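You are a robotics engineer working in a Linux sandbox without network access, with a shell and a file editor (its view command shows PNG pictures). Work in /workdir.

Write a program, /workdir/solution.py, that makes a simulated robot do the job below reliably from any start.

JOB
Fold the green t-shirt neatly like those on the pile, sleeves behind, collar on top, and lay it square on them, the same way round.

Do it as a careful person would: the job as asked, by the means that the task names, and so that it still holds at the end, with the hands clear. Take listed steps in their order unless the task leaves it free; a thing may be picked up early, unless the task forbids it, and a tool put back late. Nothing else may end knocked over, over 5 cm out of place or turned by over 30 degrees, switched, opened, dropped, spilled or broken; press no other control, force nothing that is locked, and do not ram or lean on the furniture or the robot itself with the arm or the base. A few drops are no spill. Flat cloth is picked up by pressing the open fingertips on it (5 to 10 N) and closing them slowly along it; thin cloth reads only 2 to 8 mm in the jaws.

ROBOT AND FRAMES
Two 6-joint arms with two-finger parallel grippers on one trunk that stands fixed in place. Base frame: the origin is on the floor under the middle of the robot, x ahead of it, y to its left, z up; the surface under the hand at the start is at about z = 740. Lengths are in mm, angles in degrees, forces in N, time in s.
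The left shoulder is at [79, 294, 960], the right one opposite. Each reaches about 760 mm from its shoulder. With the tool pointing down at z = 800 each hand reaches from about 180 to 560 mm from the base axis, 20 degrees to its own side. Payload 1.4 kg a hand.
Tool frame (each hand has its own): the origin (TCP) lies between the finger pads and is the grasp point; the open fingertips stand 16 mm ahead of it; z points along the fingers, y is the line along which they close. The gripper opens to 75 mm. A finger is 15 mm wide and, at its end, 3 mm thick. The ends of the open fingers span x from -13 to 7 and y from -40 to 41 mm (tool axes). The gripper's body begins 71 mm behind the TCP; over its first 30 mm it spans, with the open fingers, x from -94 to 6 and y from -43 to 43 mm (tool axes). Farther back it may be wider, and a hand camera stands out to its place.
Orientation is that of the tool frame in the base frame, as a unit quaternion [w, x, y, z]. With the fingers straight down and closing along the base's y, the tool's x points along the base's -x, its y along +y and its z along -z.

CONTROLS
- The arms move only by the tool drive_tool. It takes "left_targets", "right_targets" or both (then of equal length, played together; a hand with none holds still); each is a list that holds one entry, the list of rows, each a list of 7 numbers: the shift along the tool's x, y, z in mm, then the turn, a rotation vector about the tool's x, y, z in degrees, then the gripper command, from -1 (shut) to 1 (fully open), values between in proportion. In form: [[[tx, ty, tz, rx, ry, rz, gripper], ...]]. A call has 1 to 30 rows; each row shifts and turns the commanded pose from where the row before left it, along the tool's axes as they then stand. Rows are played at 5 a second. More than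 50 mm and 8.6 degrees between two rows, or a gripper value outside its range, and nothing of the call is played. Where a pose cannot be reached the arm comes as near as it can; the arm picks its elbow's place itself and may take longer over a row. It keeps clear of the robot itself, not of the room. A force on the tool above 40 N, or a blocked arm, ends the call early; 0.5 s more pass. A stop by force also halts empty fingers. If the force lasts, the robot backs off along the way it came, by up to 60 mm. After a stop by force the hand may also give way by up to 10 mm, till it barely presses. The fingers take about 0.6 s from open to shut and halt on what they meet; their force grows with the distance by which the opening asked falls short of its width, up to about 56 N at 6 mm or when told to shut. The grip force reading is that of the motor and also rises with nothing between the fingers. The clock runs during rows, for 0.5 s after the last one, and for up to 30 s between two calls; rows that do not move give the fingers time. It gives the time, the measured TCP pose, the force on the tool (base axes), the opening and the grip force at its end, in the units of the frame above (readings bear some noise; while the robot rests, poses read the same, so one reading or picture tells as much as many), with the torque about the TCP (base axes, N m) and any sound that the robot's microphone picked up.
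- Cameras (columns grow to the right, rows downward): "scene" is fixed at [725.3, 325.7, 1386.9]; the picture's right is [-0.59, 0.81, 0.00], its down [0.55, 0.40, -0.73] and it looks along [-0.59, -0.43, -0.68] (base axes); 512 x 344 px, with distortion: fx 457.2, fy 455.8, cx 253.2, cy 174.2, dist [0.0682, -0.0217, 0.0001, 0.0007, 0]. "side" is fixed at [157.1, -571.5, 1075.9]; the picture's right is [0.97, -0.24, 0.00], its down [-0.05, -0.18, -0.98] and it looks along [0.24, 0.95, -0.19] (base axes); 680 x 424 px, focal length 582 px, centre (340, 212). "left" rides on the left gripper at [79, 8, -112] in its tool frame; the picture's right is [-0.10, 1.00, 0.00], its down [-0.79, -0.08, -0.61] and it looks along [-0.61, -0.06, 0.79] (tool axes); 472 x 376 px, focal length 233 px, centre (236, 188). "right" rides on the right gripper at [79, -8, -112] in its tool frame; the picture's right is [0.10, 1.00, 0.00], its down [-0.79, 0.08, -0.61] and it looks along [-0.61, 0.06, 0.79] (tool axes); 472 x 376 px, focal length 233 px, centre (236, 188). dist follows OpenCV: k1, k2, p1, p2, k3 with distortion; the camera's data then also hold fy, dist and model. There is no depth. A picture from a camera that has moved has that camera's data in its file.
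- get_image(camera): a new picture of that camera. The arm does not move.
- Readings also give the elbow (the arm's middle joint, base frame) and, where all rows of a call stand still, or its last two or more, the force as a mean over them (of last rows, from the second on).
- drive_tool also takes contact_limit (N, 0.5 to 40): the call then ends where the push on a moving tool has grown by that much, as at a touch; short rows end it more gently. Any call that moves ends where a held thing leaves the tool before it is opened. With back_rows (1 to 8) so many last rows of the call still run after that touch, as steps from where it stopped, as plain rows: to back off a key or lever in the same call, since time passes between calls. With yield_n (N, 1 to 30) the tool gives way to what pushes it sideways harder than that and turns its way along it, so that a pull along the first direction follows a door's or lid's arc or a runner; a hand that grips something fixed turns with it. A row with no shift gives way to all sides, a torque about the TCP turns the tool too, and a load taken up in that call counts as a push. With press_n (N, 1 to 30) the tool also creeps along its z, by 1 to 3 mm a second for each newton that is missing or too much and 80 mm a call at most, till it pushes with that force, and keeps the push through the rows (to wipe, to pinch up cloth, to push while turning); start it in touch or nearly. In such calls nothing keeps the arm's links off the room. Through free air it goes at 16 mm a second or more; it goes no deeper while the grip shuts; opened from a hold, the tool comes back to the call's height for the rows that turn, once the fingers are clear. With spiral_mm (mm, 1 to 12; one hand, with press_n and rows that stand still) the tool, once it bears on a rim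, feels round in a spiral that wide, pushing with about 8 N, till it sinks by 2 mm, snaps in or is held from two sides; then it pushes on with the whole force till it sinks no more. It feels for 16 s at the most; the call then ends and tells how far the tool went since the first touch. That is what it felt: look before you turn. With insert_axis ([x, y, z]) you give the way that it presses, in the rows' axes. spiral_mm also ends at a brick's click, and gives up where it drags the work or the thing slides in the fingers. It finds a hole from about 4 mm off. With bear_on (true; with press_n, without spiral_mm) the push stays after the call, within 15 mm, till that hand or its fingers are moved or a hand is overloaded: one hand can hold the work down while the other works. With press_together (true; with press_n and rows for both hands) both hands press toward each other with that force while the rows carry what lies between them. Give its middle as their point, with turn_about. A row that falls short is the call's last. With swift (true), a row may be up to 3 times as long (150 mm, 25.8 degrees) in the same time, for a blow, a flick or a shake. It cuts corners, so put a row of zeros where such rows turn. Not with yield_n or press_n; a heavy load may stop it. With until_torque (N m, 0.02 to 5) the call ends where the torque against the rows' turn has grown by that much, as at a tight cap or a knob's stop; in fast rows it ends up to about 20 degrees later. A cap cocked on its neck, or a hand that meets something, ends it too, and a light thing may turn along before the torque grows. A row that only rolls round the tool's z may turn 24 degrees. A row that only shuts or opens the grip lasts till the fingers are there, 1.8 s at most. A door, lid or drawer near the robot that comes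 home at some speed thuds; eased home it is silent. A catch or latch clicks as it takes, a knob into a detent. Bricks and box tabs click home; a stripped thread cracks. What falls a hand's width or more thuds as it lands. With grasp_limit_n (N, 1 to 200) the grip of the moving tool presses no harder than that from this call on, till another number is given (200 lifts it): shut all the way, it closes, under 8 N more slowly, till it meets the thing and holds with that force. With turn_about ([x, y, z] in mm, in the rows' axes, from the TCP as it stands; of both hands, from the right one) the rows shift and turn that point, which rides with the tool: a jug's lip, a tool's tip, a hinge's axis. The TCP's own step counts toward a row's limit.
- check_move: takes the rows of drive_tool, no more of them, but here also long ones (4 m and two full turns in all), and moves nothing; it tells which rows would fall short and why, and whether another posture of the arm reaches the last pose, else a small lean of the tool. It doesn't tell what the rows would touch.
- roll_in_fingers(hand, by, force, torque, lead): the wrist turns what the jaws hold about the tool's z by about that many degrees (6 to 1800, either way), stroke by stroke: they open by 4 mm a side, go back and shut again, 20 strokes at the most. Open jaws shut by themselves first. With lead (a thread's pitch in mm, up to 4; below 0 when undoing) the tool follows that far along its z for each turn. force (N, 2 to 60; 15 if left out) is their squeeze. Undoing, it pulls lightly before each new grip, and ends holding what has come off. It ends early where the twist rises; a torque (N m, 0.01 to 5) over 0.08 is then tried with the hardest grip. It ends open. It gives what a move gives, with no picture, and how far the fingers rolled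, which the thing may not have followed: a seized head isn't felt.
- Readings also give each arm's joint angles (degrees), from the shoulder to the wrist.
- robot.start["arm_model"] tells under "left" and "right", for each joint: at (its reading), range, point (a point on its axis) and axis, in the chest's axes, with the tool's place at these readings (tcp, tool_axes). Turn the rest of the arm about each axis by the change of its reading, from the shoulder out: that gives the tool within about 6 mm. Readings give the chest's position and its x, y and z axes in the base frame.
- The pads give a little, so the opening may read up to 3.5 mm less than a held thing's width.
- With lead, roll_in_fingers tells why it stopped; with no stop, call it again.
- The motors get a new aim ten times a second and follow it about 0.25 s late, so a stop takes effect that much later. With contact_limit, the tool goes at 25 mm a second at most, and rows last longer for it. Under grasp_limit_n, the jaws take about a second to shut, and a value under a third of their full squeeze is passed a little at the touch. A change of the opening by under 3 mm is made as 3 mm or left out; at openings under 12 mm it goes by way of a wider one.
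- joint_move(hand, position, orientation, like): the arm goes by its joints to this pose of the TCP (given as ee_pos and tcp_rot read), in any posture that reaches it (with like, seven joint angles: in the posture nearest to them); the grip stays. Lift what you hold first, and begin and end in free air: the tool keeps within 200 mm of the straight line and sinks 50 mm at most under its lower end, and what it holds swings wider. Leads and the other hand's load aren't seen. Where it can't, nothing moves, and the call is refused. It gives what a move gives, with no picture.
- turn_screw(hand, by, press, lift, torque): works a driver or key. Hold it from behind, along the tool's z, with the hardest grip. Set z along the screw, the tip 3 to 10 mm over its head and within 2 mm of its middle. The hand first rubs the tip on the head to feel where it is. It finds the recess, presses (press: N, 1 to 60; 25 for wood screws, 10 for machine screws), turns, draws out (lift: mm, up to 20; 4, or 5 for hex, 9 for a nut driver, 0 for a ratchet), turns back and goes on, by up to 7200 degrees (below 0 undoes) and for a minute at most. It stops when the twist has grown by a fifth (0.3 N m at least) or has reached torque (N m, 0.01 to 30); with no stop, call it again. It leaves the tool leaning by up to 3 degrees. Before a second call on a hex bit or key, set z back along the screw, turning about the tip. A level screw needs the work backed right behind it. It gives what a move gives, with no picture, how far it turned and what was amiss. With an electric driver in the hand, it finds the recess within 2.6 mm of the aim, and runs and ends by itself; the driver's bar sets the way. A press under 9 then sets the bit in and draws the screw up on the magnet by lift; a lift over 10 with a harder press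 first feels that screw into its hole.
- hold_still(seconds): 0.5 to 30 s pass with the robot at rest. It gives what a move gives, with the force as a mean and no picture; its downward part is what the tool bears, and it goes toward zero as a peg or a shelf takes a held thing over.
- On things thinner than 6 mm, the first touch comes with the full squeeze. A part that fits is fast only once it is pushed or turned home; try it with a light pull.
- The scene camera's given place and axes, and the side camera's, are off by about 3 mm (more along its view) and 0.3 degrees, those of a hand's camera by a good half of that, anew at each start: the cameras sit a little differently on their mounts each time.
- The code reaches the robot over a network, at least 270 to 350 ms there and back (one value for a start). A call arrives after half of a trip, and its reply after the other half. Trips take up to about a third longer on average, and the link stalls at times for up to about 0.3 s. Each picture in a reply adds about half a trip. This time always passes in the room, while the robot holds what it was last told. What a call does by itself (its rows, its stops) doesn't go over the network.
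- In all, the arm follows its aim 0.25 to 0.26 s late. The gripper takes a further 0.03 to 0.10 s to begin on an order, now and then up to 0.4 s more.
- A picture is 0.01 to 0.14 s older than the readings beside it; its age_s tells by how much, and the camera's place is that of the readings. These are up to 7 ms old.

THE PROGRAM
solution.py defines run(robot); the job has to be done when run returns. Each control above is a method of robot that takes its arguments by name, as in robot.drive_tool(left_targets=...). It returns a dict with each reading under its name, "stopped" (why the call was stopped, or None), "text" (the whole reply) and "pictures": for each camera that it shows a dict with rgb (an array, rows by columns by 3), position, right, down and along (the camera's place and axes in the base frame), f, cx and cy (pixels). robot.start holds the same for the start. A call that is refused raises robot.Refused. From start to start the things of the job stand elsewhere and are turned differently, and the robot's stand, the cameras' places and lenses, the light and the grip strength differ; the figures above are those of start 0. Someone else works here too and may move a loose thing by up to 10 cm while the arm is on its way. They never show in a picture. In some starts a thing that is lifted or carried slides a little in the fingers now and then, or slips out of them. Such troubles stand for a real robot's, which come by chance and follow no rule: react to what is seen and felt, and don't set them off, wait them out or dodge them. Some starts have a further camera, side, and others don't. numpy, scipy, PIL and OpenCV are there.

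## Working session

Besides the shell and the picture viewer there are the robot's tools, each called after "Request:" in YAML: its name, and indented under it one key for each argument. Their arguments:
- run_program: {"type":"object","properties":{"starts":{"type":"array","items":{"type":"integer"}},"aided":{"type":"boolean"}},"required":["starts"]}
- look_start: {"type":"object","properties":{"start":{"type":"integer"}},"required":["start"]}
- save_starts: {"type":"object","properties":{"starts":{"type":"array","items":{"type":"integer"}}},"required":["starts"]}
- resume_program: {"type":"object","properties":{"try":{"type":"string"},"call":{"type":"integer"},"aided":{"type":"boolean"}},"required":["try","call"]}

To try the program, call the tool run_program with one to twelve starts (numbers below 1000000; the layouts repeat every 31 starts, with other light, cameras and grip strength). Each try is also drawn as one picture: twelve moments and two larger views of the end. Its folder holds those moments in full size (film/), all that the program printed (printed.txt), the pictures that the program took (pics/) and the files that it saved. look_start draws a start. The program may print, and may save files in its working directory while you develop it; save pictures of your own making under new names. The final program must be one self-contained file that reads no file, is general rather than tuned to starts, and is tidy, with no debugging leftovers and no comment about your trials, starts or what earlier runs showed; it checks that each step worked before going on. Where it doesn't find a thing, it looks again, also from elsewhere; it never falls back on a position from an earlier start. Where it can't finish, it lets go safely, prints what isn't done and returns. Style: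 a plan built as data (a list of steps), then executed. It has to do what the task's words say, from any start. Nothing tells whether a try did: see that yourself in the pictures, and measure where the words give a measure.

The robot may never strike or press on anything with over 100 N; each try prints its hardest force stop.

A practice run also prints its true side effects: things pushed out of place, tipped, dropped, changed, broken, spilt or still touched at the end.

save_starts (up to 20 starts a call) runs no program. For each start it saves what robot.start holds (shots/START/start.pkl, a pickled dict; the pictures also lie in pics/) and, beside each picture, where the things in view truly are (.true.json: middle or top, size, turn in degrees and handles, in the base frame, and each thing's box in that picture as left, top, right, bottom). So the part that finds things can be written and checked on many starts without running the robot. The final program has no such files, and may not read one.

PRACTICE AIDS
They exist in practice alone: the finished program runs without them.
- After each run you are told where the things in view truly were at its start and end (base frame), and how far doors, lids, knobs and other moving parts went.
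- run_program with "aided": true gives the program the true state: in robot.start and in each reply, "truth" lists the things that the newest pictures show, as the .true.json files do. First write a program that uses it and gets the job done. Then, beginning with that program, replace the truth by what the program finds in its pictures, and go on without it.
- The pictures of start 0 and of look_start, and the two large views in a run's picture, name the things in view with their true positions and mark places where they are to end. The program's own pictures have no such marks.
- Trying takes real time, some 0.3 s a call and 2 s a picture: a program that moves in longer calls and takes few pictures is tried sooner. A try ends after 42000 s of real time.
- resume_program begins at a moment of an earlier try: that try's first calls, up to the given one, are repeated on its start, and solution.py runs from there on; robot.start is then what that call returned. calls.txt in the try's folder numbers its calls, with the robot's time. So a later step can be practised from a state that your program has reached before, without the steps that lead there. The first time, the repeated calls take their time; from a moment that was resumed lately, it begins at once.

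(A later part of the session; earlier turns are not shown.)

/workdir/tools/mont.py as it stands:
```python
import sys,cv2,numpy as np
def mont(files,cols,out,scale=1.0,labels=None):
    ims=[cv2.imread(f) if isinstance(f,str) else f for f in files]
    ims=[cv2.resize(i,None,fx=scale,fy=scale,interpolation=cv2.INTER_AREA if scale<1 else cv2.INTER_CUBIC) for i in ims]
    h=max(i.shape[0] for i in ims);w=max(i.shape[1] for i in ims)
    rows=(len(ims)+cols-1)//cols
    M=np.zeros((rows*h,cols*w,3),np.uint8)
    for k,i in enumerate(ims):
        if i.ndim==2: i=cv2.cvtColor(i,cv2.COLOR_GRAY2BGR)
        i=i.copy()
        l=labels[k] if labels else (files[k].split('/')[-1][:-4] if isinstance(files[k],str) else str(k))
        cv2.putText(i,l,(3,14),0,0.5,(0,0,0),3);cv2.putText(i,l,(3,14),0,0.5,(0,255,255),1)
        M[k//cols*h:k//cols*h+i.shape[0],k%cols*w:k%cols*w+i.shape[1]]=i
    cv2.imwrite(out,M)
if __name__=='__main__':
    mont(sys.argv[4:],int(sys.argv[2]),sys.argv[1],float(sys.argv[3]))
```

```bash
cd /workdir; python3 -c "
import json,pickle,glob,numpy as np
for i in range(31):
    T={}
    for f in glob.glob(f'shots/{i}/pics/*.true.json'):
        for x in json.load(open(f))['things']:
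            x.pop('box',0);T[x['name']+str(x['centre'][2])]=x
    if i in(2,5):
        for k,x in T.items(): print(i,x)
    else:
        for k,x in T.items():
            if 'corners' not in x: print(i,x);continue
            c=np.array(x['corners'])
            print(i,k,x['centre'],'turn',np.degrees(np.arctan2(*(c[1]-c[0])[1::-1])).round(1),np.linalg.norm(c-np.roll(c,1,0),axis=1).round(0))
"; python3 tools/mont.py v/a.png 2 1.5 runs/003_start5/pics/*.png
```

```text
0 green t-shirt761.0 [424.0, 78.0, 761.0] turn 37.0 [366. 193. 281. 212.]
1 green t-shirt761.0 [406.0, 56.0, 761.0] turn 61.3 [366. 192. 282. 212.]
1 {'name': 'folded green t-shirt', 'centre': [423.0, -490.0, 769.0], 'size': [286.0, 372.0, 20.0], 'yaw': -87.0, 'tilt': 0, 'foot_top_z': [760.0, 779.0]}
2 {'name': 'green t-shirt', 'centre': [455.0, 87.0, 761.0], 'corners': [[512.0, -141.0, 750.0], [584.0, 37.0, 753.0], [469.0, 294.0, 741.0], [303.0, 161.0, 746.0]], 'top_z': 818.0, 'own_corners': [[319.0, 140.0, 741.0], [473.0, 104.0, 745.0], [328.0, 62.0, 744.0], [356.0, 239.0, 741.0]], 'lies_open': 0.24, 'neck': [533.0, 177.0, 741.0]}
2 {'name': 'folded green t-shirt', 'centre': [462.0, -370.0, 769.0], 'size': [286.0, 372.0, 20.0], 'yaw': -96.0, 'tilt': 0, 'foot_top_z': [760.0, 779.0]}
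2 {'name': 'folded green t-shirt', 'centre': [466.0, -371.0, 749.0], 'size': [286.0, 372.0, 20.0], 'yaw': -99.0, 'tilt': 0, 'foot_top_z': [736.0, 762.0]}
3 green t-shirt761.0 [458.0, 9.0, 761.0] turn 55.4 [366. 192. 282. 212.]
3 {'name': 'folded green t-shirt', 'centre': [451.0, -436.0, 769.0], 'size': [286.0, 372.0, 20.0], 'yaw': -76.0, 'tilt': 0, 'foot_top_z': [760.0, 779.0]}
3 {'name': 'folded green t-shirt', 'centre': [452.0, -428.0, 749.0], 'size': [286.0, 372.0, 20.0], 'yaw': -79.0, 'tilt': 0, 'foot_top_z': [736.0, 762.0]}
4 green t-shirt761.0 [377.0, 16.0, 761.0] turn 33.5 [357. 192. 282. 221.]
4 {'name': 'folded green t-shirt', 'centre': [439.0, -482.0, 769.0], 'size': [286.0, 372.0, 20.0], 'yaw': -80.0, 'tilt': 0, 'foot_top_z': [760.0, 779.0]}
4 {'name': 'folded green t-shirt', 'centre': [441.0, -470.0, 749.0], 'size': [286.0, 372.0, 20.0], 'yaw': -82.0, 'tilt': 0, 'foot_top_z': [736.0, 762.0]}
5 {'name': 'green t-shirt', 'centre': [442.0, 91.0, 761.0], 'corners': [[394.0, -139.0, 750.0], [536.0, -9.0, 753.0], [544.0, 272.0, 741.0], [330.0, 213.0, 753.0]], 'top_z': 818.0, 'own_corners': [[342.0, 197.0, 741.0], [465.0, 98.0, 745.0], [316.0, 123.0, 744.0], [418.0, 271.0, 741.0]], 'lies_open': 0.24, 'neck': [550.0, 139.0, 741.0]}
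5 {'name': 'folded green t-shirt', 'centre': [495.0, -450.0, 769.0], 'size': [286.0, 372.0, 20.0], 'yaw': -101.0, 'tilt': 0, 'foot_top_z': [760.0, 779.0]}
5 {'name': 'folded green t-shirt', 'centre': [499.0, -446.0, 749.0], 'size': [286.0, 372.0, 20.0], 'yaw': -103.0, 'tilt': 0, 'foot_top_z': [736.0, 762.0]}
6 green t-shirt761.0 [434.0, 30.0, 761.0] turn 47.9 [358. 193. 281. 222.]
6 {'name': 'folded green t-shirt', 'centre': [454.0, -556.0, 769.0], 'size': [286.0, 372.0, 20.0], 'yaw': -95.0, 'tilt': 0, 'foot_top_z': [760.0, 779.0]}
6 {'name': 'folded green t-shirt', 'centre': [458.0, -559.0, 749.0], 'size': [286.0, 372.0, 20.0], 'yaw': -98.0, 'tilt': 0, 'foot_top_z': [736.0, 762.0]}
7 green t-shirt761.0 [358.0, -4.0, 761.0] turn 56.1 [367. 192. 282. 213.]
7 {'name': 'folded green t-shirt', 'centre': [482.0, -489.0, 769.0], 'size': [286.0, 372.0, 20.0], 'yaw': -82.0, 'tilt': 0, 'foot_top_z': [760.0, 779.0]}
7 {'name': 'folded green t-shirt', 'centre': [485.0, -477.0, 749.0], 'size': [286.0, 372.0, 20.0], 'yaw': -85.0, 'tilt': 0, 'foot_top_z': [736.0, 762.0]}
8 green t-shirt761.0 [389.0, -13.0, 761.0] turn 72.1 [357. 192. 282. 222.]
9 green t-shirt761.0 [399.0, -26.0, 761.0] turn 51.6 [357. 191. 282. 221.]
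9 {'name': 'folded green t-shirt', 'centre': [484.0, -427.0, 769.0], 'size': [286.0, 372.0, 20.0], 'yaw': -75.0, 'tilt': 0, 'foot_top_z': [760.0, 779.0]}
9 {'name': 'folded green t-shirt', 'centre': [485.0, -420.0, 749.0], 'size': [286.0, 372.0, 20.0], 'yaw': -78.0, 'tilt': 0, 'foot_top_z': [736.0, 762.0]}
10 green t-shirt761.0 [438.0, -28.0, 761.0] turn 30.0 [357. 192. 282. 222.]
10 {'name': 'folded green t-shirt', 'centre': [505.0, -499.0, 769.0], 'size': [286.0, 372.0, 20.0], 'yaw': -97.0, 'tilt': 0, 'foot_top_z': [760.0, 779.0]}
10 {'name': 'folded green t-shirt', 'centre': [510.0, -499.0, 749.0], 'size': [286.0, 372.0, 20.0], 'yaw': -100.0, 'tilt': 0, 'foot_top_z': [736.0, 762.0]}
11 green t-shirt761.0 [506.0, -82.0, 761.0] turn 54.6 [357. 191. 282. 222.]
11 {'name': 'folded green t-shirt', 'centre': [461.0, -612.0, 769.0], 'size': [286.0, 372.0, 20.0], 'yaw': -89.0, 'tilt': 0, 'foot_top_z': [760.0, 779.0]}
12 green t-shirt761.0 [407.0, 17.0, 761.0] turn 62.1 [367. 192. 281. 212.]
12 {'name': 'folded green t-shirt', 'centre': [495.0, -426.0, 769.0], 'size': [286.0, 372.0, 20.0], 'yaw': -107.0, 'tilt': 0, 'foot_top_z': [760.0, 779.0]}
12 {'name': 'folded green t-shirt', 'centre': [498.0, -416.0, 749.0], 'size': [286.0, 372.0, 20.0], 'yaw': -109.0, 'tilt': 0, 'foot_top_z': [736.0, 762.0]}
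13 green t-shirt761.0 [369.0, 40.0, 761.0] turn 61.7 [366. 192. 281. 214.]
13 {'name': 'folded green t-shirt', 'centre': [508.0, -455.0, 769.0], 'size': [286.0, 372.0, 20.0], 'yaw': -76.0, 'tilt': 0, 'foot_top_z': [760.0, 779.0]}
13 {'name': 'folded green t-shirt', 'centre': [509.0, -447.0, 749.0], 'size': [286.0, 372.0, 20.0], 'yaw': -78.0, 'tilt': 0, 'foot_top_z': [736.0, 762.0]}
14 green t-shirt761.0 [376.0, 50.0, 761.0] turn 27.8 [366. 180. 293. 213.]
14 {'name': 'folded green t-shirt', 'centre': [405.0, -431.0, 769.0], 'size': [286.0, 372.0, 20.0], 'yaw': -106.0, 'tilt': 0, 'foot_top_z': [760.0, 779.0]}
14 {'name': 'folded green t-shirt', 'centre': [409.0, -420.0, 749.0], 'size': [286.0, 372.0, 20.0], 'yaw': -109.0, 'tilt': 0, 'foot_top_z': [736.0, 762.0]}
15 green t-shirt761.0 [364.0, 48.0, 761.0] turn 74.9 [357. 192. 282. 222.]
15 {'name': 'folded green t-shirt', 'centre': [477.0, -406.0, 769.0], 'size': [286.0, 372.0, 20.0], 'yaw': -78.0, 'tilt': 0, 'foot_top_z': [760.0, 779.0]}
15 {'name': 'folded green t-shirt', 'centre': [479.0, -395.0, 749.0], 'size': [286.0, 372.0, 20.0], 'yaw': -81.0, 'tilt': 0, 'foot_top_z': [736.0, 762.0]}
16 green t-shirt761.0 [411.0, -57.0, 761.0] turn 58.0 [366. 179. 293. 213.]
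17 green t-shirt761.0 [491.0, 13.0, 761.0] turn 45.6 [357. 192. 281. 221.]
17 {'name': 'folded green t-shirt', 'centre': [544.0, -422.0, 769.0], 'size': [286.0, 372.0, 20.0], 'yaw': -79.0, 'tilt': 0, 'foot_top_z': [760.0, 779.0]}
17 {'name': 'folded green t-shirt', 'centre': [546.0, -411.0, 749.0], 'size': [286.0, 372.0, 20.0], 'yaw': -82.0, 'tilt': 0, 'foot_top_z': [736.0, 762.0]}
18 green t-shirt761.0 [439.0, 131.0, 761.0] turn 61.2 [367. 193. 281. 213.]
19 green t-shirt761.0 [390.0, 89.0, 761.0] turn 37.8 [366. 192. 281. 212.]
19 {'name': 'folded green t-shirt', 'centre': [379.0, -349.0, 769.0], 'size': [286.0, 372.0, 20.0], 'yaw': -88.0, 'tilt': 0, 'foot_top_z': [760.0, 779.0]}
19 {'name': 'folded green t-shirt', 'centre': [384.0, -344.0, 749.0], 'size': [286.0, 372.0, 20.0], 'yaw': -90.0, 'tilt': 0, 'foot_top_z': [736.0, 762.0]}
20 green t-shirt761.0 [355.0, 61.0, 761.0] turn 76.1 [366. 179. 293. 213.]
21 green t-shirt761.0 [429.0, -30.0, 761.0] turn 60.4 [357. 192. 282. 222.]
21 {'name': 'folded green t-shirt', 'centre': [473.0, -454.0, 769.0], 'size': [286.0, 372.0, 20.0], 'yaw': -94.0, 'tilt': 0, 'foot_top_z': [760.0, 779.0]}
21 {'name': 'folded green t-shirt', 'centre': [478.0, -455.0, 749.0], 'size': [286.0, 372.0, 20.0], 'yaw': -96.0, 'tilt': 0, 'foot_top_z': [736.0, 762.0]}
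22 green t-shirt761.0 [380.0, -19.0, 761.0] turn 33.4 [358. 193. 282. 222.]
22 {'name': 'folded green t-shirt', 'centre': [431.0, -467.0, 769.0], 'size': [286.0, 372.0, 20.0], 'yaw': -100.0, 'tilt': 0, 'foot_top_z': [760.0, 779.0]}
22 {'name': 'folded green t-shirt', 'centre': [435.0, -464.0, 749.0], 'size': [286.0, 372.0, 20.0], 'yaw': -102.0, 'tilt': 0, 'foot_top_z': [736.0, 762.0]}
23 green t-shirt761.0 [493.0, 41.0, 761.0] turn 61.2 [366. 193. 281. 213.]
23 {'name': 'folded green t-shirt', 'centre': [549.0, -432.0, 769.0], 'size': [286.0, 372.0, 20.0], 'yaw': -80.0, 'tilt': 0, 'foot_top_z': [760.0, 779.0]}
23 {'name': 'folded green t-shirt', 'centre': [551.0, -419.0, 749.0], 'size': [286.0, 372.0, 20.0], 'yaw': -82.0, 'tilt': 0, 'foot_top_z': [736.0, 762.0]}
24 green t-shirt761.0 [347.0, 154.0, 761.0] turn 64.2 [367. 179. 294. 213.]
24 {'name': 'folded green t-shirt', 'centre': [443.0, -401.0, 769.0], 'size': [286.0, 372.0, 20.0], 'yaw': -106.0, 'tilt': 0, 'foot_top_z': [760.0, 779.0]}
25 green t-shirt761.0 [492.0, 54.0, 761.0] turn 51.2 [357. 191. 281. 221.]
26 green t-shirt761.0 [483.0, -79.0, 761.0] turn 39.8 [366. 180. 293. 213.]
27 green t-shirt761.0 [459.0, 71.0, 761.0] turn 45.0 [358. 192. 281. 221.]
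28 green t-shirt761.0 [438.0, -93.0, 761.0] turn 70.9 [367. 193. 282. 213.]
28 {'name': 'folded green t-shirt', 'centre': [426.0, -602.0, 769.0], 'size': [286.0, 372.0, 20.0], 'yaw': -92.0, 'tilt': 0, 'foot_top_z': [760.0, 779.0]}
28 {'name': 'folded green t-shirt', 'centre': [431.0, -601.0, 749.0], 'size': [286.0, 372.0, 20.0], 'yaw': -94.0, 'tilt': 0, 'foot_top_z': [736.0, 762.0]}
29 green t-shirt761.0 [414.0, 71.0, 761.0] turn 76.1 [366. 179. 293. 213.]
30 green t-shirt761.0 [497.0, -3.0, 761.0] turn 40.5 [367. 180. 293. 213.]
```

View /workdir/v/a.png

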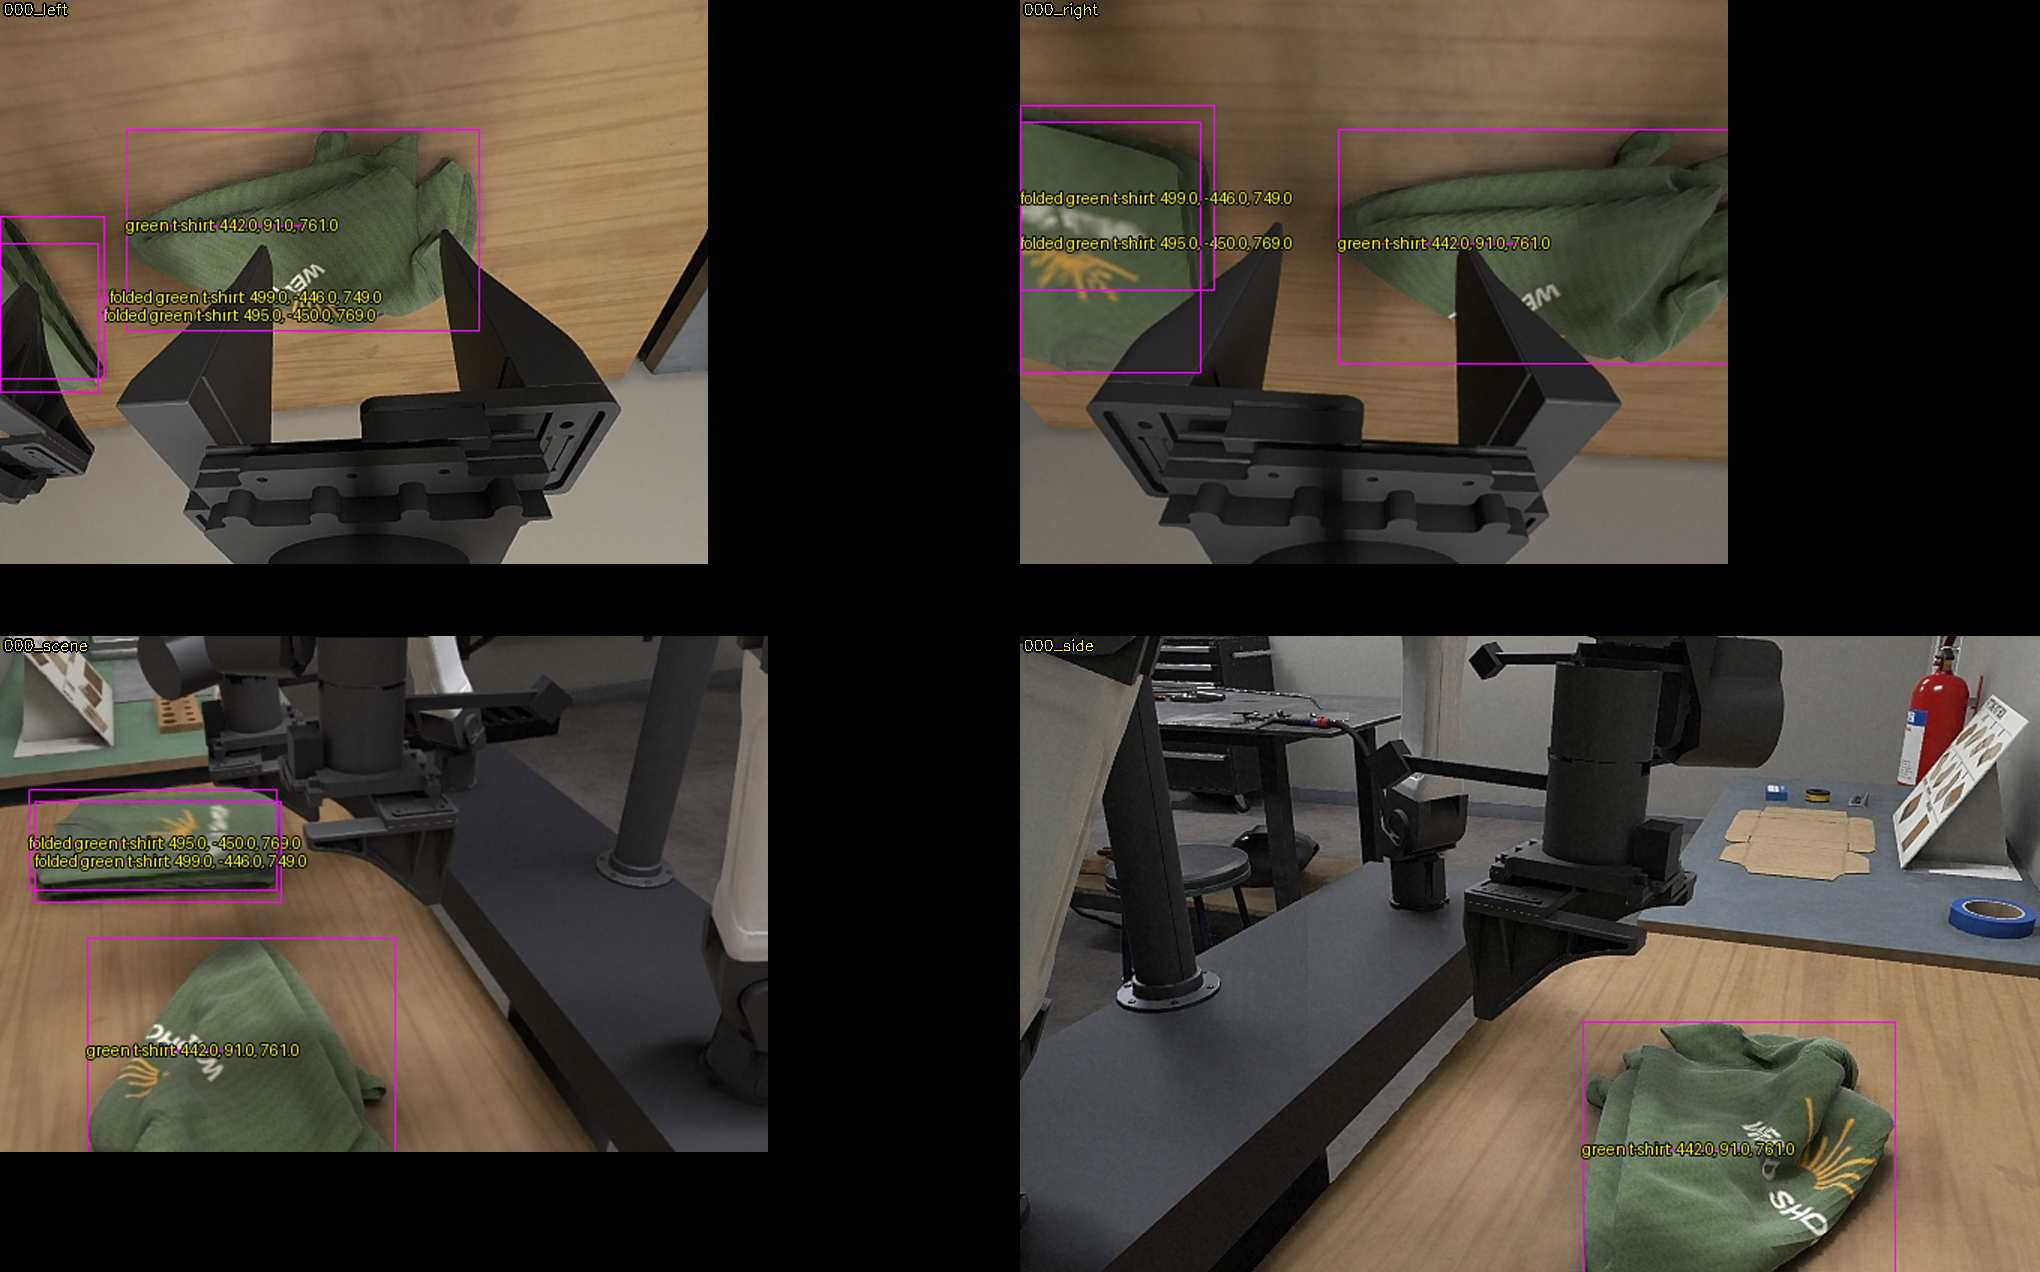

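```bash
mkdir -p /workdir/src; cd /workdir; cat > tools/kin0.py <<'E'
import pickle,numpy as np
from scipy.spatial.transform import Rotation as R
s=pickle.load(open('shots/0/start.pkl','rb'))
def fk(m,q):
    Rm=np.eye(3);t=np.zeros(3);pts=[];ax=[]
    for i in range(7):
        a=np.array(m['axis'][i]);p=np.array(m['point'][i])
        pts.append(Rm@p+t);ax.append(Rm@a)
        if not a.any(): continue
        r=R.from_rotvec(a/np.linalg.norm(a)*np.radians(q[i]-m['at'][i])).as_matrix()
        t=Rm@(p-r@p)+t;Rm=Rm@r
    return Rm@np.array(m['tcp'])+t,Rm@np.array(m['tool_axes']).T,np.array(pts),np.array(ax)
np.set_printoptions(precision=2,suppress=True)
for st in (0,5):
  s=pickle.load(open(f'shots/{st}/start.pkl','rb'))
  for h in ('left','right'):
    m=s['arm_model'][h]
    for q in ([0,0,0,0,0,90,0],[10,0,0,90,0,100,10]):
        if st==5 and q[0]: continue
        p,r,pts,ax=fk(m,q);print(h,q,p,r.T.tolist().__repr__()[:0],np.round(r.T,2).tolist());print(np.c_[pts,ax])
E
python3 tools/kin0.py
```

```text
left [0, 0, 0, 0, 0, 90, 0] [ 63.98 300.01 749.37]  [[1.0, -0.0, 0.0], [0.0, 1.0, 0.0], [0.0, 0.0, 1.0]]
[[ 60.   300.   -40.9    0.     0.    -1.  ]
 [ 79.99 300.02   0.     0.     1.     0.  ]
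 [ 79.99 300.02   0.     0.     0.     0.  ]
 [ 79.93 299.98 263.99   0.     1.    -0.  ]
 [ 19.97 300.04 509.08   0.     1.     0.  ]
 [-19.54 300.05 583.01  -1.     0.     0.  ]
 [ 19.94 300.   618.28  -0.    -0.    -1.  ]]
left [10, 0, 0, 90, 0, 100, 10] [560.17 233.49 280.62]  [[0.0, -0.17, -0.98], [0.0, 0.98, -0.17], [1.0, 0.0, -0.0]]
[[ 60.   300.   -40.9    0.     0.    -1.  ]
 [ 79.69 296.54   0.     0.17   0.98   0.  ]
 [ 79.69 296.54   0.     0.     0.     0.  ]
 [ 79.63 296.52 263.99   0.17   0.98  -0.  ]
 [321.   254.01 323.96   0.17   0.98  -0.  ]
 [393.81 241.17 363.46   0.    -0.     1.  ]
 [429.08 241.13 323.98  -1.    -0.     0.  ]]
right [0, 0, 0, 0, 0, 90, 0] [  63.9  -299.95  749.37]  [[1.0, -0.0, 0.0], [0.0, 1.0, 0.0], [-0.0, -0.0, 1.0]]
[[  60.   -300.    -40.9     0.      0.      1.  ]
 [  79.96 -299.98    0.      0.      1.      0.  ]
 [  79.96 -299.98    0.      0.      0.      0.  ]
 [  79.96 -299.99  263.97    0.      1.     -0.  ]
 [  19.9  -299.99  508.99    0.      1.      0.  ]
 [ -19.61 -300.02  582.99    1.     -0.      0.  ]
 [  19.92 -299.98  618.3    -0.     -0.      1.  ]]
right [10, 0, 0, 90, 0, 100, 10] [ 560.23 -233.47  280.71]  [[0.0, 0.17, -0.98], [0.0, 0.98, 0.17], [1.0, -0.0, 0.0]]
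[[  60.   -300.    -40.9     0.      0.      1.  ]
 [  79.66 -296.51   -0.     -0.17    0.98    0.  ]
 [  79.66 -296.51   -0.      0.      0.      0.  ]
 [  79.66 -296.52  263.97   -0.17    0.98   -0.  ]
 [ 320.96 -253.99  324.04   -0.17    0.98   -0.  ]
 [ 393.84 -241.17  363.54    0.      0.     -1.  ]
 [ 429.15 -241.13  324.01    1.     -0.      0.  ]]
left [0, 0, 0, 0, 0, 90, 0] [ 63.97 300.02 749.23]  [[1.0, 0.0, 0.0], [-0.0, 1.0, 0.0], [-0.0, -0.0, 1.0]]
[[ 60.   300.   -40.9    0.     0.    -1.  ]
 [ 79.99 299.95  -0.    -0.     1.     0.  ]
 [ 79.99 299.95  -0.     0.     0.     0.  ]
 [ 80.   300.   263.98  -0.     1.     0.  ]
 [ 20.01 299.97 509.01  -0.     1.     0.  ]
 [-19.43 299.99 583.01  -1.    -0.    -0.  ]
 [ 20.01 299.97 618.21   0.     0.    -1.  ]]
right [0, 0, 0, 0, 0, 90, 0] [  63.97 -299.98  749.37]  [[1.0, -0.0, -0.0], [0.0, 1.0, 0.0], [-0.0, -0.0, 1.0]]
[[  60.   -300.    -40.9     0.      0.      1.  ]
 [  80.06 -299.95   -0.      0.      1.      0.  ]
 [  80.06 -299.95   -0.      0.      0.      0.  ]
 [  79.96 -299.97  263.96    0.      1.      0.  ]
 [  19.92 -299.94  509.01    0.      1.     -0.  ]
 [ -19.59 -299.99  583.04    1.     -0.     -0.  ]
 [  19.98 -299.99  618.32   -0.     -0.      1.  ]]
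```

```bash
cd /workdir; cat > src/kin.py <<'E'
import time
import numpy as np
import cv2
from scipy.spatial.transform import Rotation as Rot

HANDS = ("left", "right")
SIGN = {"left": 1.0, "right": -1.0}
LOW = np.array([-148., -88., 2., -88., 2., -118.])
HIGH = np.array([173., 118., 175., 88., 178., 118.])


def quat(q):
    return Rot.from_quat([q[1], q[2], q[3], q[0]]).as_matrix()


def turn(axis, deg):
    return Rot.from_rotvec(np.radians(deg) * np.asarray(axis, float) / np.linalg.norm(axis)).as_matrix()


DOWN = np.diag([-1., 1., -1.])


def tool(yaw=0., lean=0., toward=None):
    """Fingers down, turned by yaw about the vertical, then tips leant toward a compass direction."""
    toward = yaw if toward is None else toward
    a = np.radians(toward)
    return turn([np.sin(a), -np.cos(a), 0], lean) @ turn([0, 0, 1], yaw) @ DOWN


def ik(hand, p, R):
    s = SIGN[hand]
    w = np.asarray(p, float) - R @ [44., 0, 166.3] - [60., 300 * s, 960.]
    az = np.arctan2(w[1], w[0])
    rad = np.array([np.cos(az), np.sin(az), 0]); lat = np.array([-np.sin(az), np.cos(az), 0])
    z = R[:, 2]
    a4 = np.arctan2(z @ rad, z[2])
    if a4 < -np.pi / 2: a4 += 2 * np.pi
    q5 = 90 + s * np.degrees(np.arcsin(np.clip(z @ lat, -1, 1)))
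    x0 = np.cos(a4) * rad - np.sin(a4) * np.array([0, 0, 1.])
    q6 = -s * np.degrees(np.arctan2(R[:, 0] @ np.cross(z, x0), R[:, 0] @ x0))
    r, h = np.hypot(w[0], w[1]) - 20 - 74 * np.sin(a4), w[2] - 74 * np.cos(a4)
    d = np.hypot(r, h); l1, l2 = 264., np.hypot(245., 60.)
    c = (d * d - l1 * l1 - l2 * l2) / (2 * l1 * l2)
    e = np.arccos(np.clip(c, -1, 1))
    q2 = np.arctan2(r, h) - np.arctan2(l2 * np.sin(e), l1 + l2 * np.cos(e))
    q3 = e + np.arctan2(60., 245.)
    q = np.array([-s * np.degrees(az), np.degrees(q2), np.degrees(q3), np.degrees(a4 - q2 - q3), q5, q6])
    return q, l1 + l2 - d


def slack(hand, p, R):
    q, spare = ik(hand, p, R)
    return min(spare / 2, (q - LOW).min(), (HIGH - q).min())
E
python3 -c "
exec(open('src/kin.py').read())
import pickle
np.set_printoptions(precision=1,suppress=True,linewidth=200)
s=pickle.load(open('shots/0/start.pkl','rb'))
for h in HANDS: print(ik(h,s[h+'_ee_pos'],quat(s[h+'_tcp_rot'])),s[h+'_joint angles'])
# reach at table height by lean
for lean in (0,15,30,45,60,75,90):
  for z in (756,800,900,1000,1100,1200,1300,1400,1500):
    ok=[r for r in range(0,800,5) if slack('left',[60+r,300,z],tool(0,lean))>2]
    print((min(ok),max(ok)) if ok else None,end=' ')
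  print('lean',lean)
"
cat src/kin.py > solution.py; cat >> solution.py <<'E'

def rows_to(p0,R0,p1,R1,g,n):
    rv=Rot.from_matrix(R0.T@R1).as_rotvec()/n; rows=[];R=R0
    for i in range(n):
        rows.append([*map(float,R.T@((p1-p0)/n)),*map(float,np.degrees(rv)),g]);R=R@Rot.from_rotvec(rv).as_matrix()
    return rows
def run(robot):
    np.set_printoptions(precision=1,suppress=True,linewidth=200)
    st=robot.start
    cur={h:(np.array(st[h+'_ee_pos']),quat(st[h+'_tcp_rot'])) for h in HANDS}
    def go(**T):
        n=1
        for h,(p,R) in T.items():
            n=max(n,int(np.linalg.norm(np.array(p)-cur[h][0])/45)+1,int(np.degrees(Rot.from_matrix(cur[h][1].T@R).magnitude())/8)+1)
        a={h+'_targets':[rows_to(*cur[h],np.array(p,float),R,1,n)] for h,(p,R) in T.items()}
        t=time.time();r=robot.drive_tool(**a)
        print('rows',n,'real',time.time()-t,'clock',r['clock'],r['stopped'],list(r.get('pictures',{})))
        for h,(p,R) in T.items():
            cur[h]=(np.array(p,float),R)
            print(h,p,'err',np.array(r[h+'_ee_pos'])-p,np.degrees(Rot.from_matrix(quat(r[h+'_tcp_rot'])@R.T).as_rotvec()),r[h+'_joint angles'],ik(h,p,R)[0],r[h+'_ft_force'])
        return r
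    def pic(c):
        t=time.time();r=robot.get_image(camera=c);print('pic',c,time.time()-t,r.get('clock'));return r
    r=go(left=([400,200,1150],tool(0,-15)),right=([400,-200,1150],tool(0,-15)))
    print(r['text'])
    for i in range(3): go(left=cur['left'],right=cur['right'])
    r=pic('left');print(r['text']);pic('right')
    go(left=([420,100,950],tool(-20,-30)),right=([420,-400,1000],tool(0,-30)))
    pic('left');pic('right');pic('scene')
    go(left=([400,300,1000],tool(0,0)),right=([420,0,950],tool(20,-30)))
    pic('left');pic('right')
    go(left=([400,350,1300],tool(0,30)),right=([400,-350,1300],tool(0,30)))
    pic('left');pic('right');pic('scene')
E
```

```text
(array([17.3, 14.7, 90. , 75.3, 89.5, 17. ]), np.float64(110.04075906589895)) [17.2, 14.7, 0.0, 90.0, 75.3, 89.4, 17.0]
(array([42.2, 13.1, 85.8, 80.9, 90.4, 42.1]), np.float64(98.5788615369878)) [42.1, 13.1, 0.0, 85.7, 80.9, 90.3, 41.9]
(65, 485) (25, 480) (0, 445) (110, 335) None None None None None lean 0
(125, 550) (85, 545) (20, 515) (75, 460) None None None None None lean 15
(195, 610) (165, 605) (50, 585) (60, 535) (135, 455) None None None None lean 30
(255, 670) (245, 665) (120, 650) (90, 610) (90, 540) (185, 415) None None None lean 45
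(325, 715) (300, 715) (185, 705) (125, 675) (125, 620) (125, 525) (260, 320) None None lean 60
(470, 740) (430, 745) (325, 750) (200, 730) (150, 690) (150, 615) (150, 490) None None lean 75
(590, 745) (575, 755) (480, 770) (305, 765) (190, 735) (170, 685) (170, 595) (170, 425) None lean 90
```

Request:
run_program:
  starts: [0]
  aided: true

```text
start 0: the program ran to its end; ended at 16 s after 17 calls; force stops 0; side effects: none; picture: runs/004_start0/film.png
truly, at the start (base frame, mm): green t-shirt middle [424.0, 78.0, 761.0], its own corners (two of the hem, then the upper outer ends) [[334.0, 193.0, 741.0], [448.0, 83.0, 745.0], [302.0, 122.0, 744.0], [417.0, 260.0, 741.0]], the middle of its top edge [537.0, 116.0, 741.0], 24% lying open
truly, at the end (base frame, mm): green t-shirt middle [424.0, 78.0, 761.0], its own corners (two of the hem, then the upper outer ends) [[334.0, 193.0, 741.0], [448.0, 83.0, 745.0], [302.0, 122.0, 744.0], [417.0, 260.0, 741.0]], the middle of its top edge [537.0, 116.0, 741.0], 24% lying open
89.0, 16.4] [ 13.2  46.7  13.8 134.2  86.6  12.8] [-4.4, -0.1, -2.9]
right [ 400. -200. 1150.] err [-117.6  103.8 -130.4] [  0.  -13.9   0.2] [37.1, 15.7, 0.0, 77.8, 87.5, 89.3, 36.9] [ 13.2  46.7  13.8 134.2  86.6  12.8] [-2.9, -3.0, -3.5]
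rows 1 real 0.6972353458404541 clock 3.0 None []
left [ 400.  200. 1150.] err [ -51.9   -1.1 -149.4] [ -0.3 -12.5   0. ] [16.5, 19.1, 0.0, 78.0, 85.2, 89.0, 16.4] [ 13.2  46.7  13.8 134.2  86.6  12.8] [-4.1, 1.1, -1.7]
right [ 400. -200. 1150.] err [-117.5  103.8 -130.4] [  0.  -13.9   0.2] [37.1, 15.7, 0.0, 77.8, 87.5, 89.3, 36.9] [ 13.2  46.7  13.8 134.2  86.6  12.8] [-3.6, -3.2, -3.0]
rows 1 real 0.6783347129821777 clock 4.0 None []
left [ 400.  200. 1150.] err [ -51.9   -1.1 -149.3] [ -0.3 -12.5   0. ] [16.5, 19.1, 0.0, 78.0, 85.2, 89.0, 16.4] [ 13.2  46.7  13.8 134.2  86.6  12.8] [-4.1, 0.6, -2.5]
right [ 400. -200. 1150.] err [-117.4  103.8 -130.4] [  0.  -13.9   0.1] [37.1, 15.7, 0.0, 77.7, 87.5, 89.3, 36.9] [ 13.2  46.7  13.8 134.2  86.6  12.8] [-4.5, -1.5, -1.3]
pic left 0.4928309917449951 None
taken
pic right 0.5154762268066406 None
rows 6 real 1.3857457637786865 clock 7.0 None []
left [420, 100, 950] err [  -9.7    1.5 -127.2] [ -1.2 -13.8   1.7] [28.4, 66.7, 0.0, 42.6, 87.6, 90.2, 11.0] [ 27.   72.2  13.8 123.9  86.5   6.1] [-10.4, 5.3, 0.1]
right [420, -400, 1000] err [ -86.8  105.9 -120.6] [  0.3 -13.   -0.3] [0.8, 29.7, 0.0, 95.6, 71.6, 89.5, 0.9] [-11.7  66.   13.8 129.7  95.8 -10.2] [-5.3, 0.8, 1.1]
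pic left 0.6401650905609131 None
pic right 0.48752927780151367 None
pic scene 0.54880690574646 None
rows 9 real 5.237558364868164 clock 10.6 None []
left [400, 300, 1000] err [ -16.9  -43.5 -151.5] [ 1.4 -6.1 -3.4] [8.1, 22.2, 0.0, 108.1, 44.0, 92.0, 4.5] [-0.  25.9 68.  86.  90.  -0. ] [4.8, -1.6, -0.1]
right [420, 0, 950] err [ -73.8  -16.6 -102.7] [  1.3 -14.3  -5.8] [40.1, 61.5, 0.0, 46.8, 87.3, 85.6, 26.2] [ 35.8  73.6  13.8 121.7  82.2  13.7] [-8.2, -7.4, 0.4]
pic left 0.5500583648681641 None
pic right 0.4858872890472412 None
rows 12 real 2.0272879600524902 clock 14.8 None []
left [400, 350, 1300] err [ -47.4  -46.4 -155.1] [ 0.9 -6.1 -3.2] [-1.0, -8.8, 0.0, 77.8, 75.0, 88.4, -4.0] [ -9.6  23.   13.8 113.5  85.2  -8.4] [1.2, -2.2, 0.2]
right [400, -350, 1300] err [-189.6   -8.2 -140.2] [  0.4 -12.1  -5.8] [-36.4, -32.7, 0.0, 87.8, 87.3, 69.3, -23.2] [ -9.6  23.   13.8 113.5  85.2  -8.4] [1.7, 2.1, -3.8]
pic left 0.5473778247833252 None
pic right 0.5104072093963623 None
pic scene 0.596111536026001 None
```

```bash
cd /workdir; ls runs/004_start0 runs/004_start0/*/; head -c 2500 runs/004_start0/printed.txt; cat runs/004_start0/calls.txt | cut -c1-200
```

```text
runs/004_start0:
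calls.txt
film
film.png
pics
printed.txt
solution.py

runs/004_start0/film/:
00_0s.png
01_0s.png
02_7s.png
03_7s.png
04_8s.png
05_8s.png
06_15s.png
07_15s.png
08_16s.png
09_16s.png
10_16s.png
11_16s.png

runs/004_start0/pics/:
000_left.json
000_left.png
000_right.json
000_right.png
000_scene.json
000_scene.png
000_side.json
000_side.png
005_left.json
005_left.png
006_right.json
006_right.png
009_left.json
009_left.png
010_right.json
010_right.png
011_scene.json
011_scene.png
013_left.json
013_left.png
014_right.json
014_right.png
017_left.json
017_left.png
018_right.json
018_right.png
019_scene.json
019_scene.png
rows 6 real 0.6445577144622803 clock 0.9 None []
left [400, 200, 1150] err [ -52.4   -1.4 -149.5] [ -0.4 -12.8  -0.1] [16.6, 18.7, 0.0, 78.5, 84.9, 89.1, 16.5] [ 13.2  46.7  13.8 134.2  86.6  12.8] [-8.2, 2.5, -3.8]
right [400, -200, 1150] err [-118.5  104.2 -130. ] [  0.  -13.7   0.2] [37.2, 15.6, 0.0, 77.9, 87.5, 89.3, 37.0] [ 13.2  46.7  13.8 134.2  86.6  12.8] [-2.7, -0.7, -2.0]
clock: 0.9
left_ee_pos: [347.6, 198.6, 1000.5]
left_tcp_rot: [-0.019, 0.001, 1.0, -0.003]
left_ft_force: [-8.2, 2.5, -3.8]
left_ft_torque: [0.0, -0.09, 0.04]
left_finger_gap: 75.0
left_finger_force: 0.1
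left_joint angles: [16.6, 18.7, 0.0, 78.5, 84.9, 89.1, 16.5]
left_elbow: [160.1, 270.1, 1209.9]
right_ee_pos: [281.5, -95.8, 1020.0]
right_tcp_rot: [-0.011, -0.002, 1.0, 0.0]
right_ft_force: [-2.7, -0.7, -2.0]
right_ft_torque: [-0.02, -0.06, -0.11]
right_finger_gap: 75.0
right_finger_force: 0.1
right_joint angles: [37.2, 15.6, 0.0, 77.9, 87.5, 89.3, 37.0]
right_elbow: [133.0, -245.0, 1214.1]
right hand out of reach, approached as far as the arm can: row 1 (row 1: joint 4 at its end (1 is at the shoulder); short by 6.0 mm and 1.0 degrees)
left joints allow a turn about the tool's z of: [140.0, -100.0]
right joints allow a turn about the tool's z of: [80.0, -20.0]
chest position: [0.0, -0.0, 960.1]
chest axes: [[1.0, 0.0, 0.0], [0.0, 1.0, 0.0], [0.0, 0.0, 1.0]]
rows 1 real 0.6796901226043701 clock 1.9 None []
left [ 400.  200. 1150.] err [ -51.9   -1.2 -149.5] [ -0.3 -12.5   0. ] [16.5, 19.1, 0.0, 78.0, 85.2, 89.0, 16.4] [ 13.2  46.7  13.8 134.2  86.6  12.8] [-4.4, -0.1, -2.9]
right [ 400. -200. 1150.] err [-117.6  103.8 -130.4] [  0.  -13.9   0.2] [37.1, 15.7, 0.0, 77.8, 87.5, 89.3, 36.9] [ 13.2  46.7  13.8 134.2  86.6  12.8] [-2.9, -3.0, -3.5]
rows 1 real 0.6972353458404541 clock 3.0 None []
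left [ 400.  200. 1150.] err [ -51.9   -1.1 -149.4] [ -0.3 -12.5   0. ] [16.5, 19.1, 0.0, 78.0, 85.2, 89.0, 16.4] [ 13.2  46.7  13.8 134.2  86.6  12.8] [-4.1, 1.1, -1.7]
right [ 400. -200. 1150.] err [-117.5  103.8 -130.4] [  0.  -13.9   0.2] [37.1, 15.7, 0.0, 77.8, 87.5, 89.3, 36.9] [ 13.2  46.7  13.8 134.2  86.6  12.8] [-3.6, -3.2, -3.0]
rows 1 real 0.6783347129821777 clock 4.0 None []
left [ 400.  200. 1150.] err [ -51.9   -1.1 -149.3] [ -0.3 -12.5   0. ] [16.5, 19.1, 0.0, 78.0, 85.2, 89.0, 16.4] [ 13.2  46.7  13.8 134.2  86.6  12.8] [-4.1, 0.6, -2.5]
right [ 400. -200. 1150.] err [-117.4  103.8 -130.4] [  0.  -13.9   0.1] [37.1, 15.7, 0.0, 77.7, 87.5, 89.3, 36.9] [ 13.2  46.7  13.8 134.21 0.9 s drive_tool
2 1.9 s drive_tool
3 3.0 s drive_tool
4 4.0 s drive_tool
5 4.3 s get_image
6 4.8 s get_image
7 7.0 s drive_tool
8 7.3 s get_image
9 7.8 s get_image
10 8.2 s get_image
11 10.6 s drive_tool
12 10.9 s get_image
13 11.3 s get_image
14 14.8 s drive_tool
15 15.1 s get_image
16 15.6 s get_image
17 16.1 s get_image
```

View /workdir/runs/004_start0/film.png

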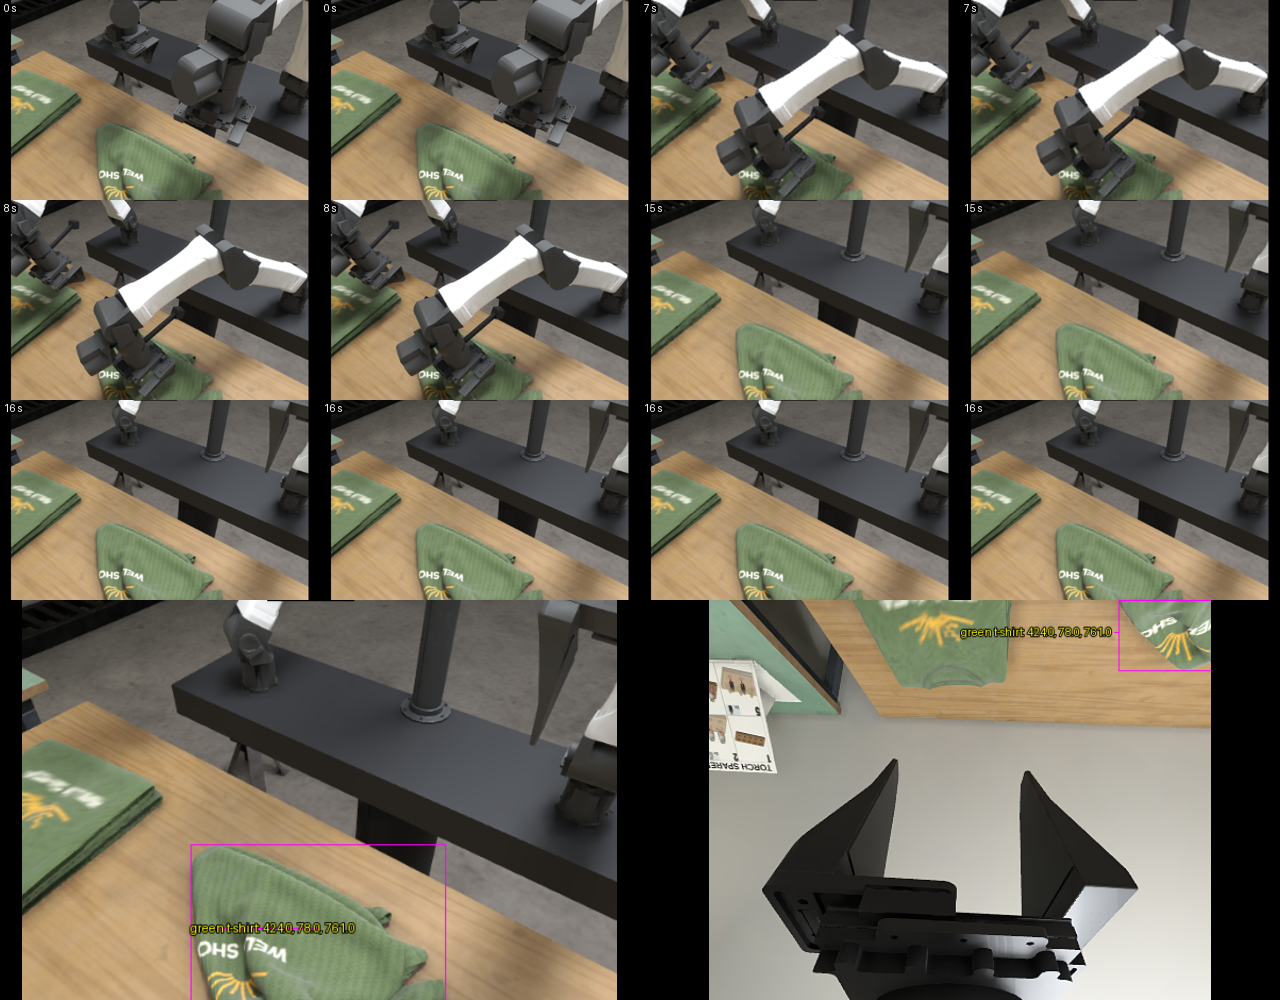

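```bash
cd /workdir; cat >> src/kin.py <<'E'


def fk(hand, q):
    s = SIGN[hand]
    a2, a3, a4 = np.radians(np.cumsum(q[1:4]))
    r = 20 + 264 * np.sin(a2) + 245 * np.sin(a3) - 60 * np.cos(a3) + 74 * np.sin(a4)
    h = 264 * np.cos(a2) + 245 * np.cos(a3) + 60 * np.sin(a3) + 74 * np.cos(a4)
    Z = turn([0, 0, 1], -s * q[0])
    R = Z @ turn([0, 1, 0], np.degrees(a4)) @ turn([1, 0, 0], -s * (q[4] - 90)) @ turn([0, 0, 1], -s * q[5])
    return np.array([60., 300 * s, 960.]) + Z @ [r, 0, h] + R @ [44., 0, 166.3], R
E
cat > tools/looks.py <<'E'
exec(open('src/kin.py').read())
from scipy.optimize import minimize
np.set_printoptions(precision=1,suppress=True,linewidth=200)
CAM={'left':(np.array([79,8,-112.]),np.array([[-.1,1,0],[-.79,-.08,-.61],[-.61,-.06,.79]])),'right':(np.array([79,-8,-112.]),np.array([[.1,1,0],[-.79,.08,-.61],[-.61,.06,.79]]))}
def look(hand,target,height,q0,px=(236,75)):
    def cost(q):
        p,R=fk(hand,q);c=p+R@CAM[hand][0];A=CAM[hand][1]@R.T
        d=np.array([*target,740.])-c;v=A@d;v/=np.linalg.norm(v)
        w=np.array([(px[0]-236)/233,(px[1]-188)/233,1]);w/=np.linalg.norm(w)
        return 1e5*((v-w)**2).sum()+(c[2]-740-height)**2*.02+(d[0]**2+d[1]**2)*.005
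    r=minimize(cost,q0,bounds=list(zip(LOW+4,HIGH-4)))
    p,R=fk(hand,r.x);return r.x,r.fun,p,p+R@CAM[hand][0]
if __name__=='__main__':
  for t in ((300,0),(450,0),(600,0),(300,300),(450,300),(600,300)):
    for q6 in (-90,0,90):
        print(t,*look('left',t,550,[20,10,60,80,90,q6]))
E
python3 tools/looks.py
```

```text
(300, 0) [  74.1  -13.1   93.9   84.   103.7 -114. ] 102.04755329994336 [ 209.3   62.8 1102.1] [ 249.5   68.8 1233.2]
(300, 0) [ 26.5 -12.   94.3  84.   74.7 114. ] 121.16282963678978 [ 264.7  105.3 1097.5] [ 239.8   69.5 1227.7]
(300, 0) [ 26.5 -12.   94.3  84.   74.7 114. ] 121.16282963758194 [ 264.7  105.3 1097.5] [ 239.8   69.5 1227.7]
(450, 0) [  56.1    7.2   71.7   84.   104.4 -114. ] 90.4916847084148 [ 330.4   41.8 1118.1] [ 363.1   62.9 1249.7]
(450, 0) [ 17.3   7.5  72.5  84.   73.9 114. ] 110.88610302806603 [ 382.4  110.7 1114.3] [ 359.1   74.7 1244.7]
(450, 0) [ 17.3   7.5  72.5  84.   73.9 114. ] 110.88610303041482 [ 382.4  110.7 1114.3] [ 359.1   74.7 1244.7]
(600, 0) [  44.5   27.5   46.8   84.   105.2 -114. ] 148.75592465920508 [ 446.3   35.5 1117.3] [ 465.1   69.2 1249.1]
(600, 0) [  44.5   27.5   46.8   84.   105.2 -114. ] 148.75592465972045 [ 446.3   35.5 1117.3] [ 465.1   69.2 1249.1]
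(600, 0) [ 12.1  27.4  47.7  84.   73.  114. ] 176.6752196364372 [ 490.1  118.7 1115.1] [ 459.4   85.  1244.6]
(300, 300) [ 31.3 -27.6 116.5  84.  101.  -92.7] 363.8268621974871 [ 245.7  274.7 1032. ] [ 271.2  324.4 1157.4]
(300, 300) [ 31.3 -27.6 116.5  84.  101.  -92.7] 363.82686244506203 [ 245.7  274.7 1032. ] [ 271.2  324.4 1157.4]
(300, 300) [-31.1 -27.9 117.3  84.   79.  101. ] 380.77296757112475 [ 248.5  327.1 1029.3] [ 271.4  275.3 1154.3]
(450, 300) [  22.5  -12.    92.7   84.   103.8 -114. ] 99.24558876586585 [ 343.4  267.7 1103.7] [ 363.5  303.  1234.9]
(450, 300) [  22.5  -12.    92.7   84.   103.8 -114. ] 99.24558876824325 [ 343.4  267.7 1103.7] [ 363.5  303.  1234.9]
(450, 300) [-24.5 -11.   93.1  84.   74.6 114. ] 118.31114417424476 [ 344.7  338.9 1099.2] [ 356.6  297.1 1229.4]
(600, 300) [  17.1   15.3   62.1   84.   104.6 -114. ] 104.47655478424906 [ 470.2  258.3 1119. ] [ 479.   295.8 1250.8]
(600, 300) [  17.1   15.3   62.1   84.   104.6 -114. ] 104.47655478681676 [ 470.2  258.3 1119. ] [ 479.   295.8 1250.8]
(600, 300) [-18.8  15.5  62.9  84.   73.6 114. ] 127.03718688419335 [ 468.8  348.5 1115.8] [ 467.5  305.1 1246.1]
```

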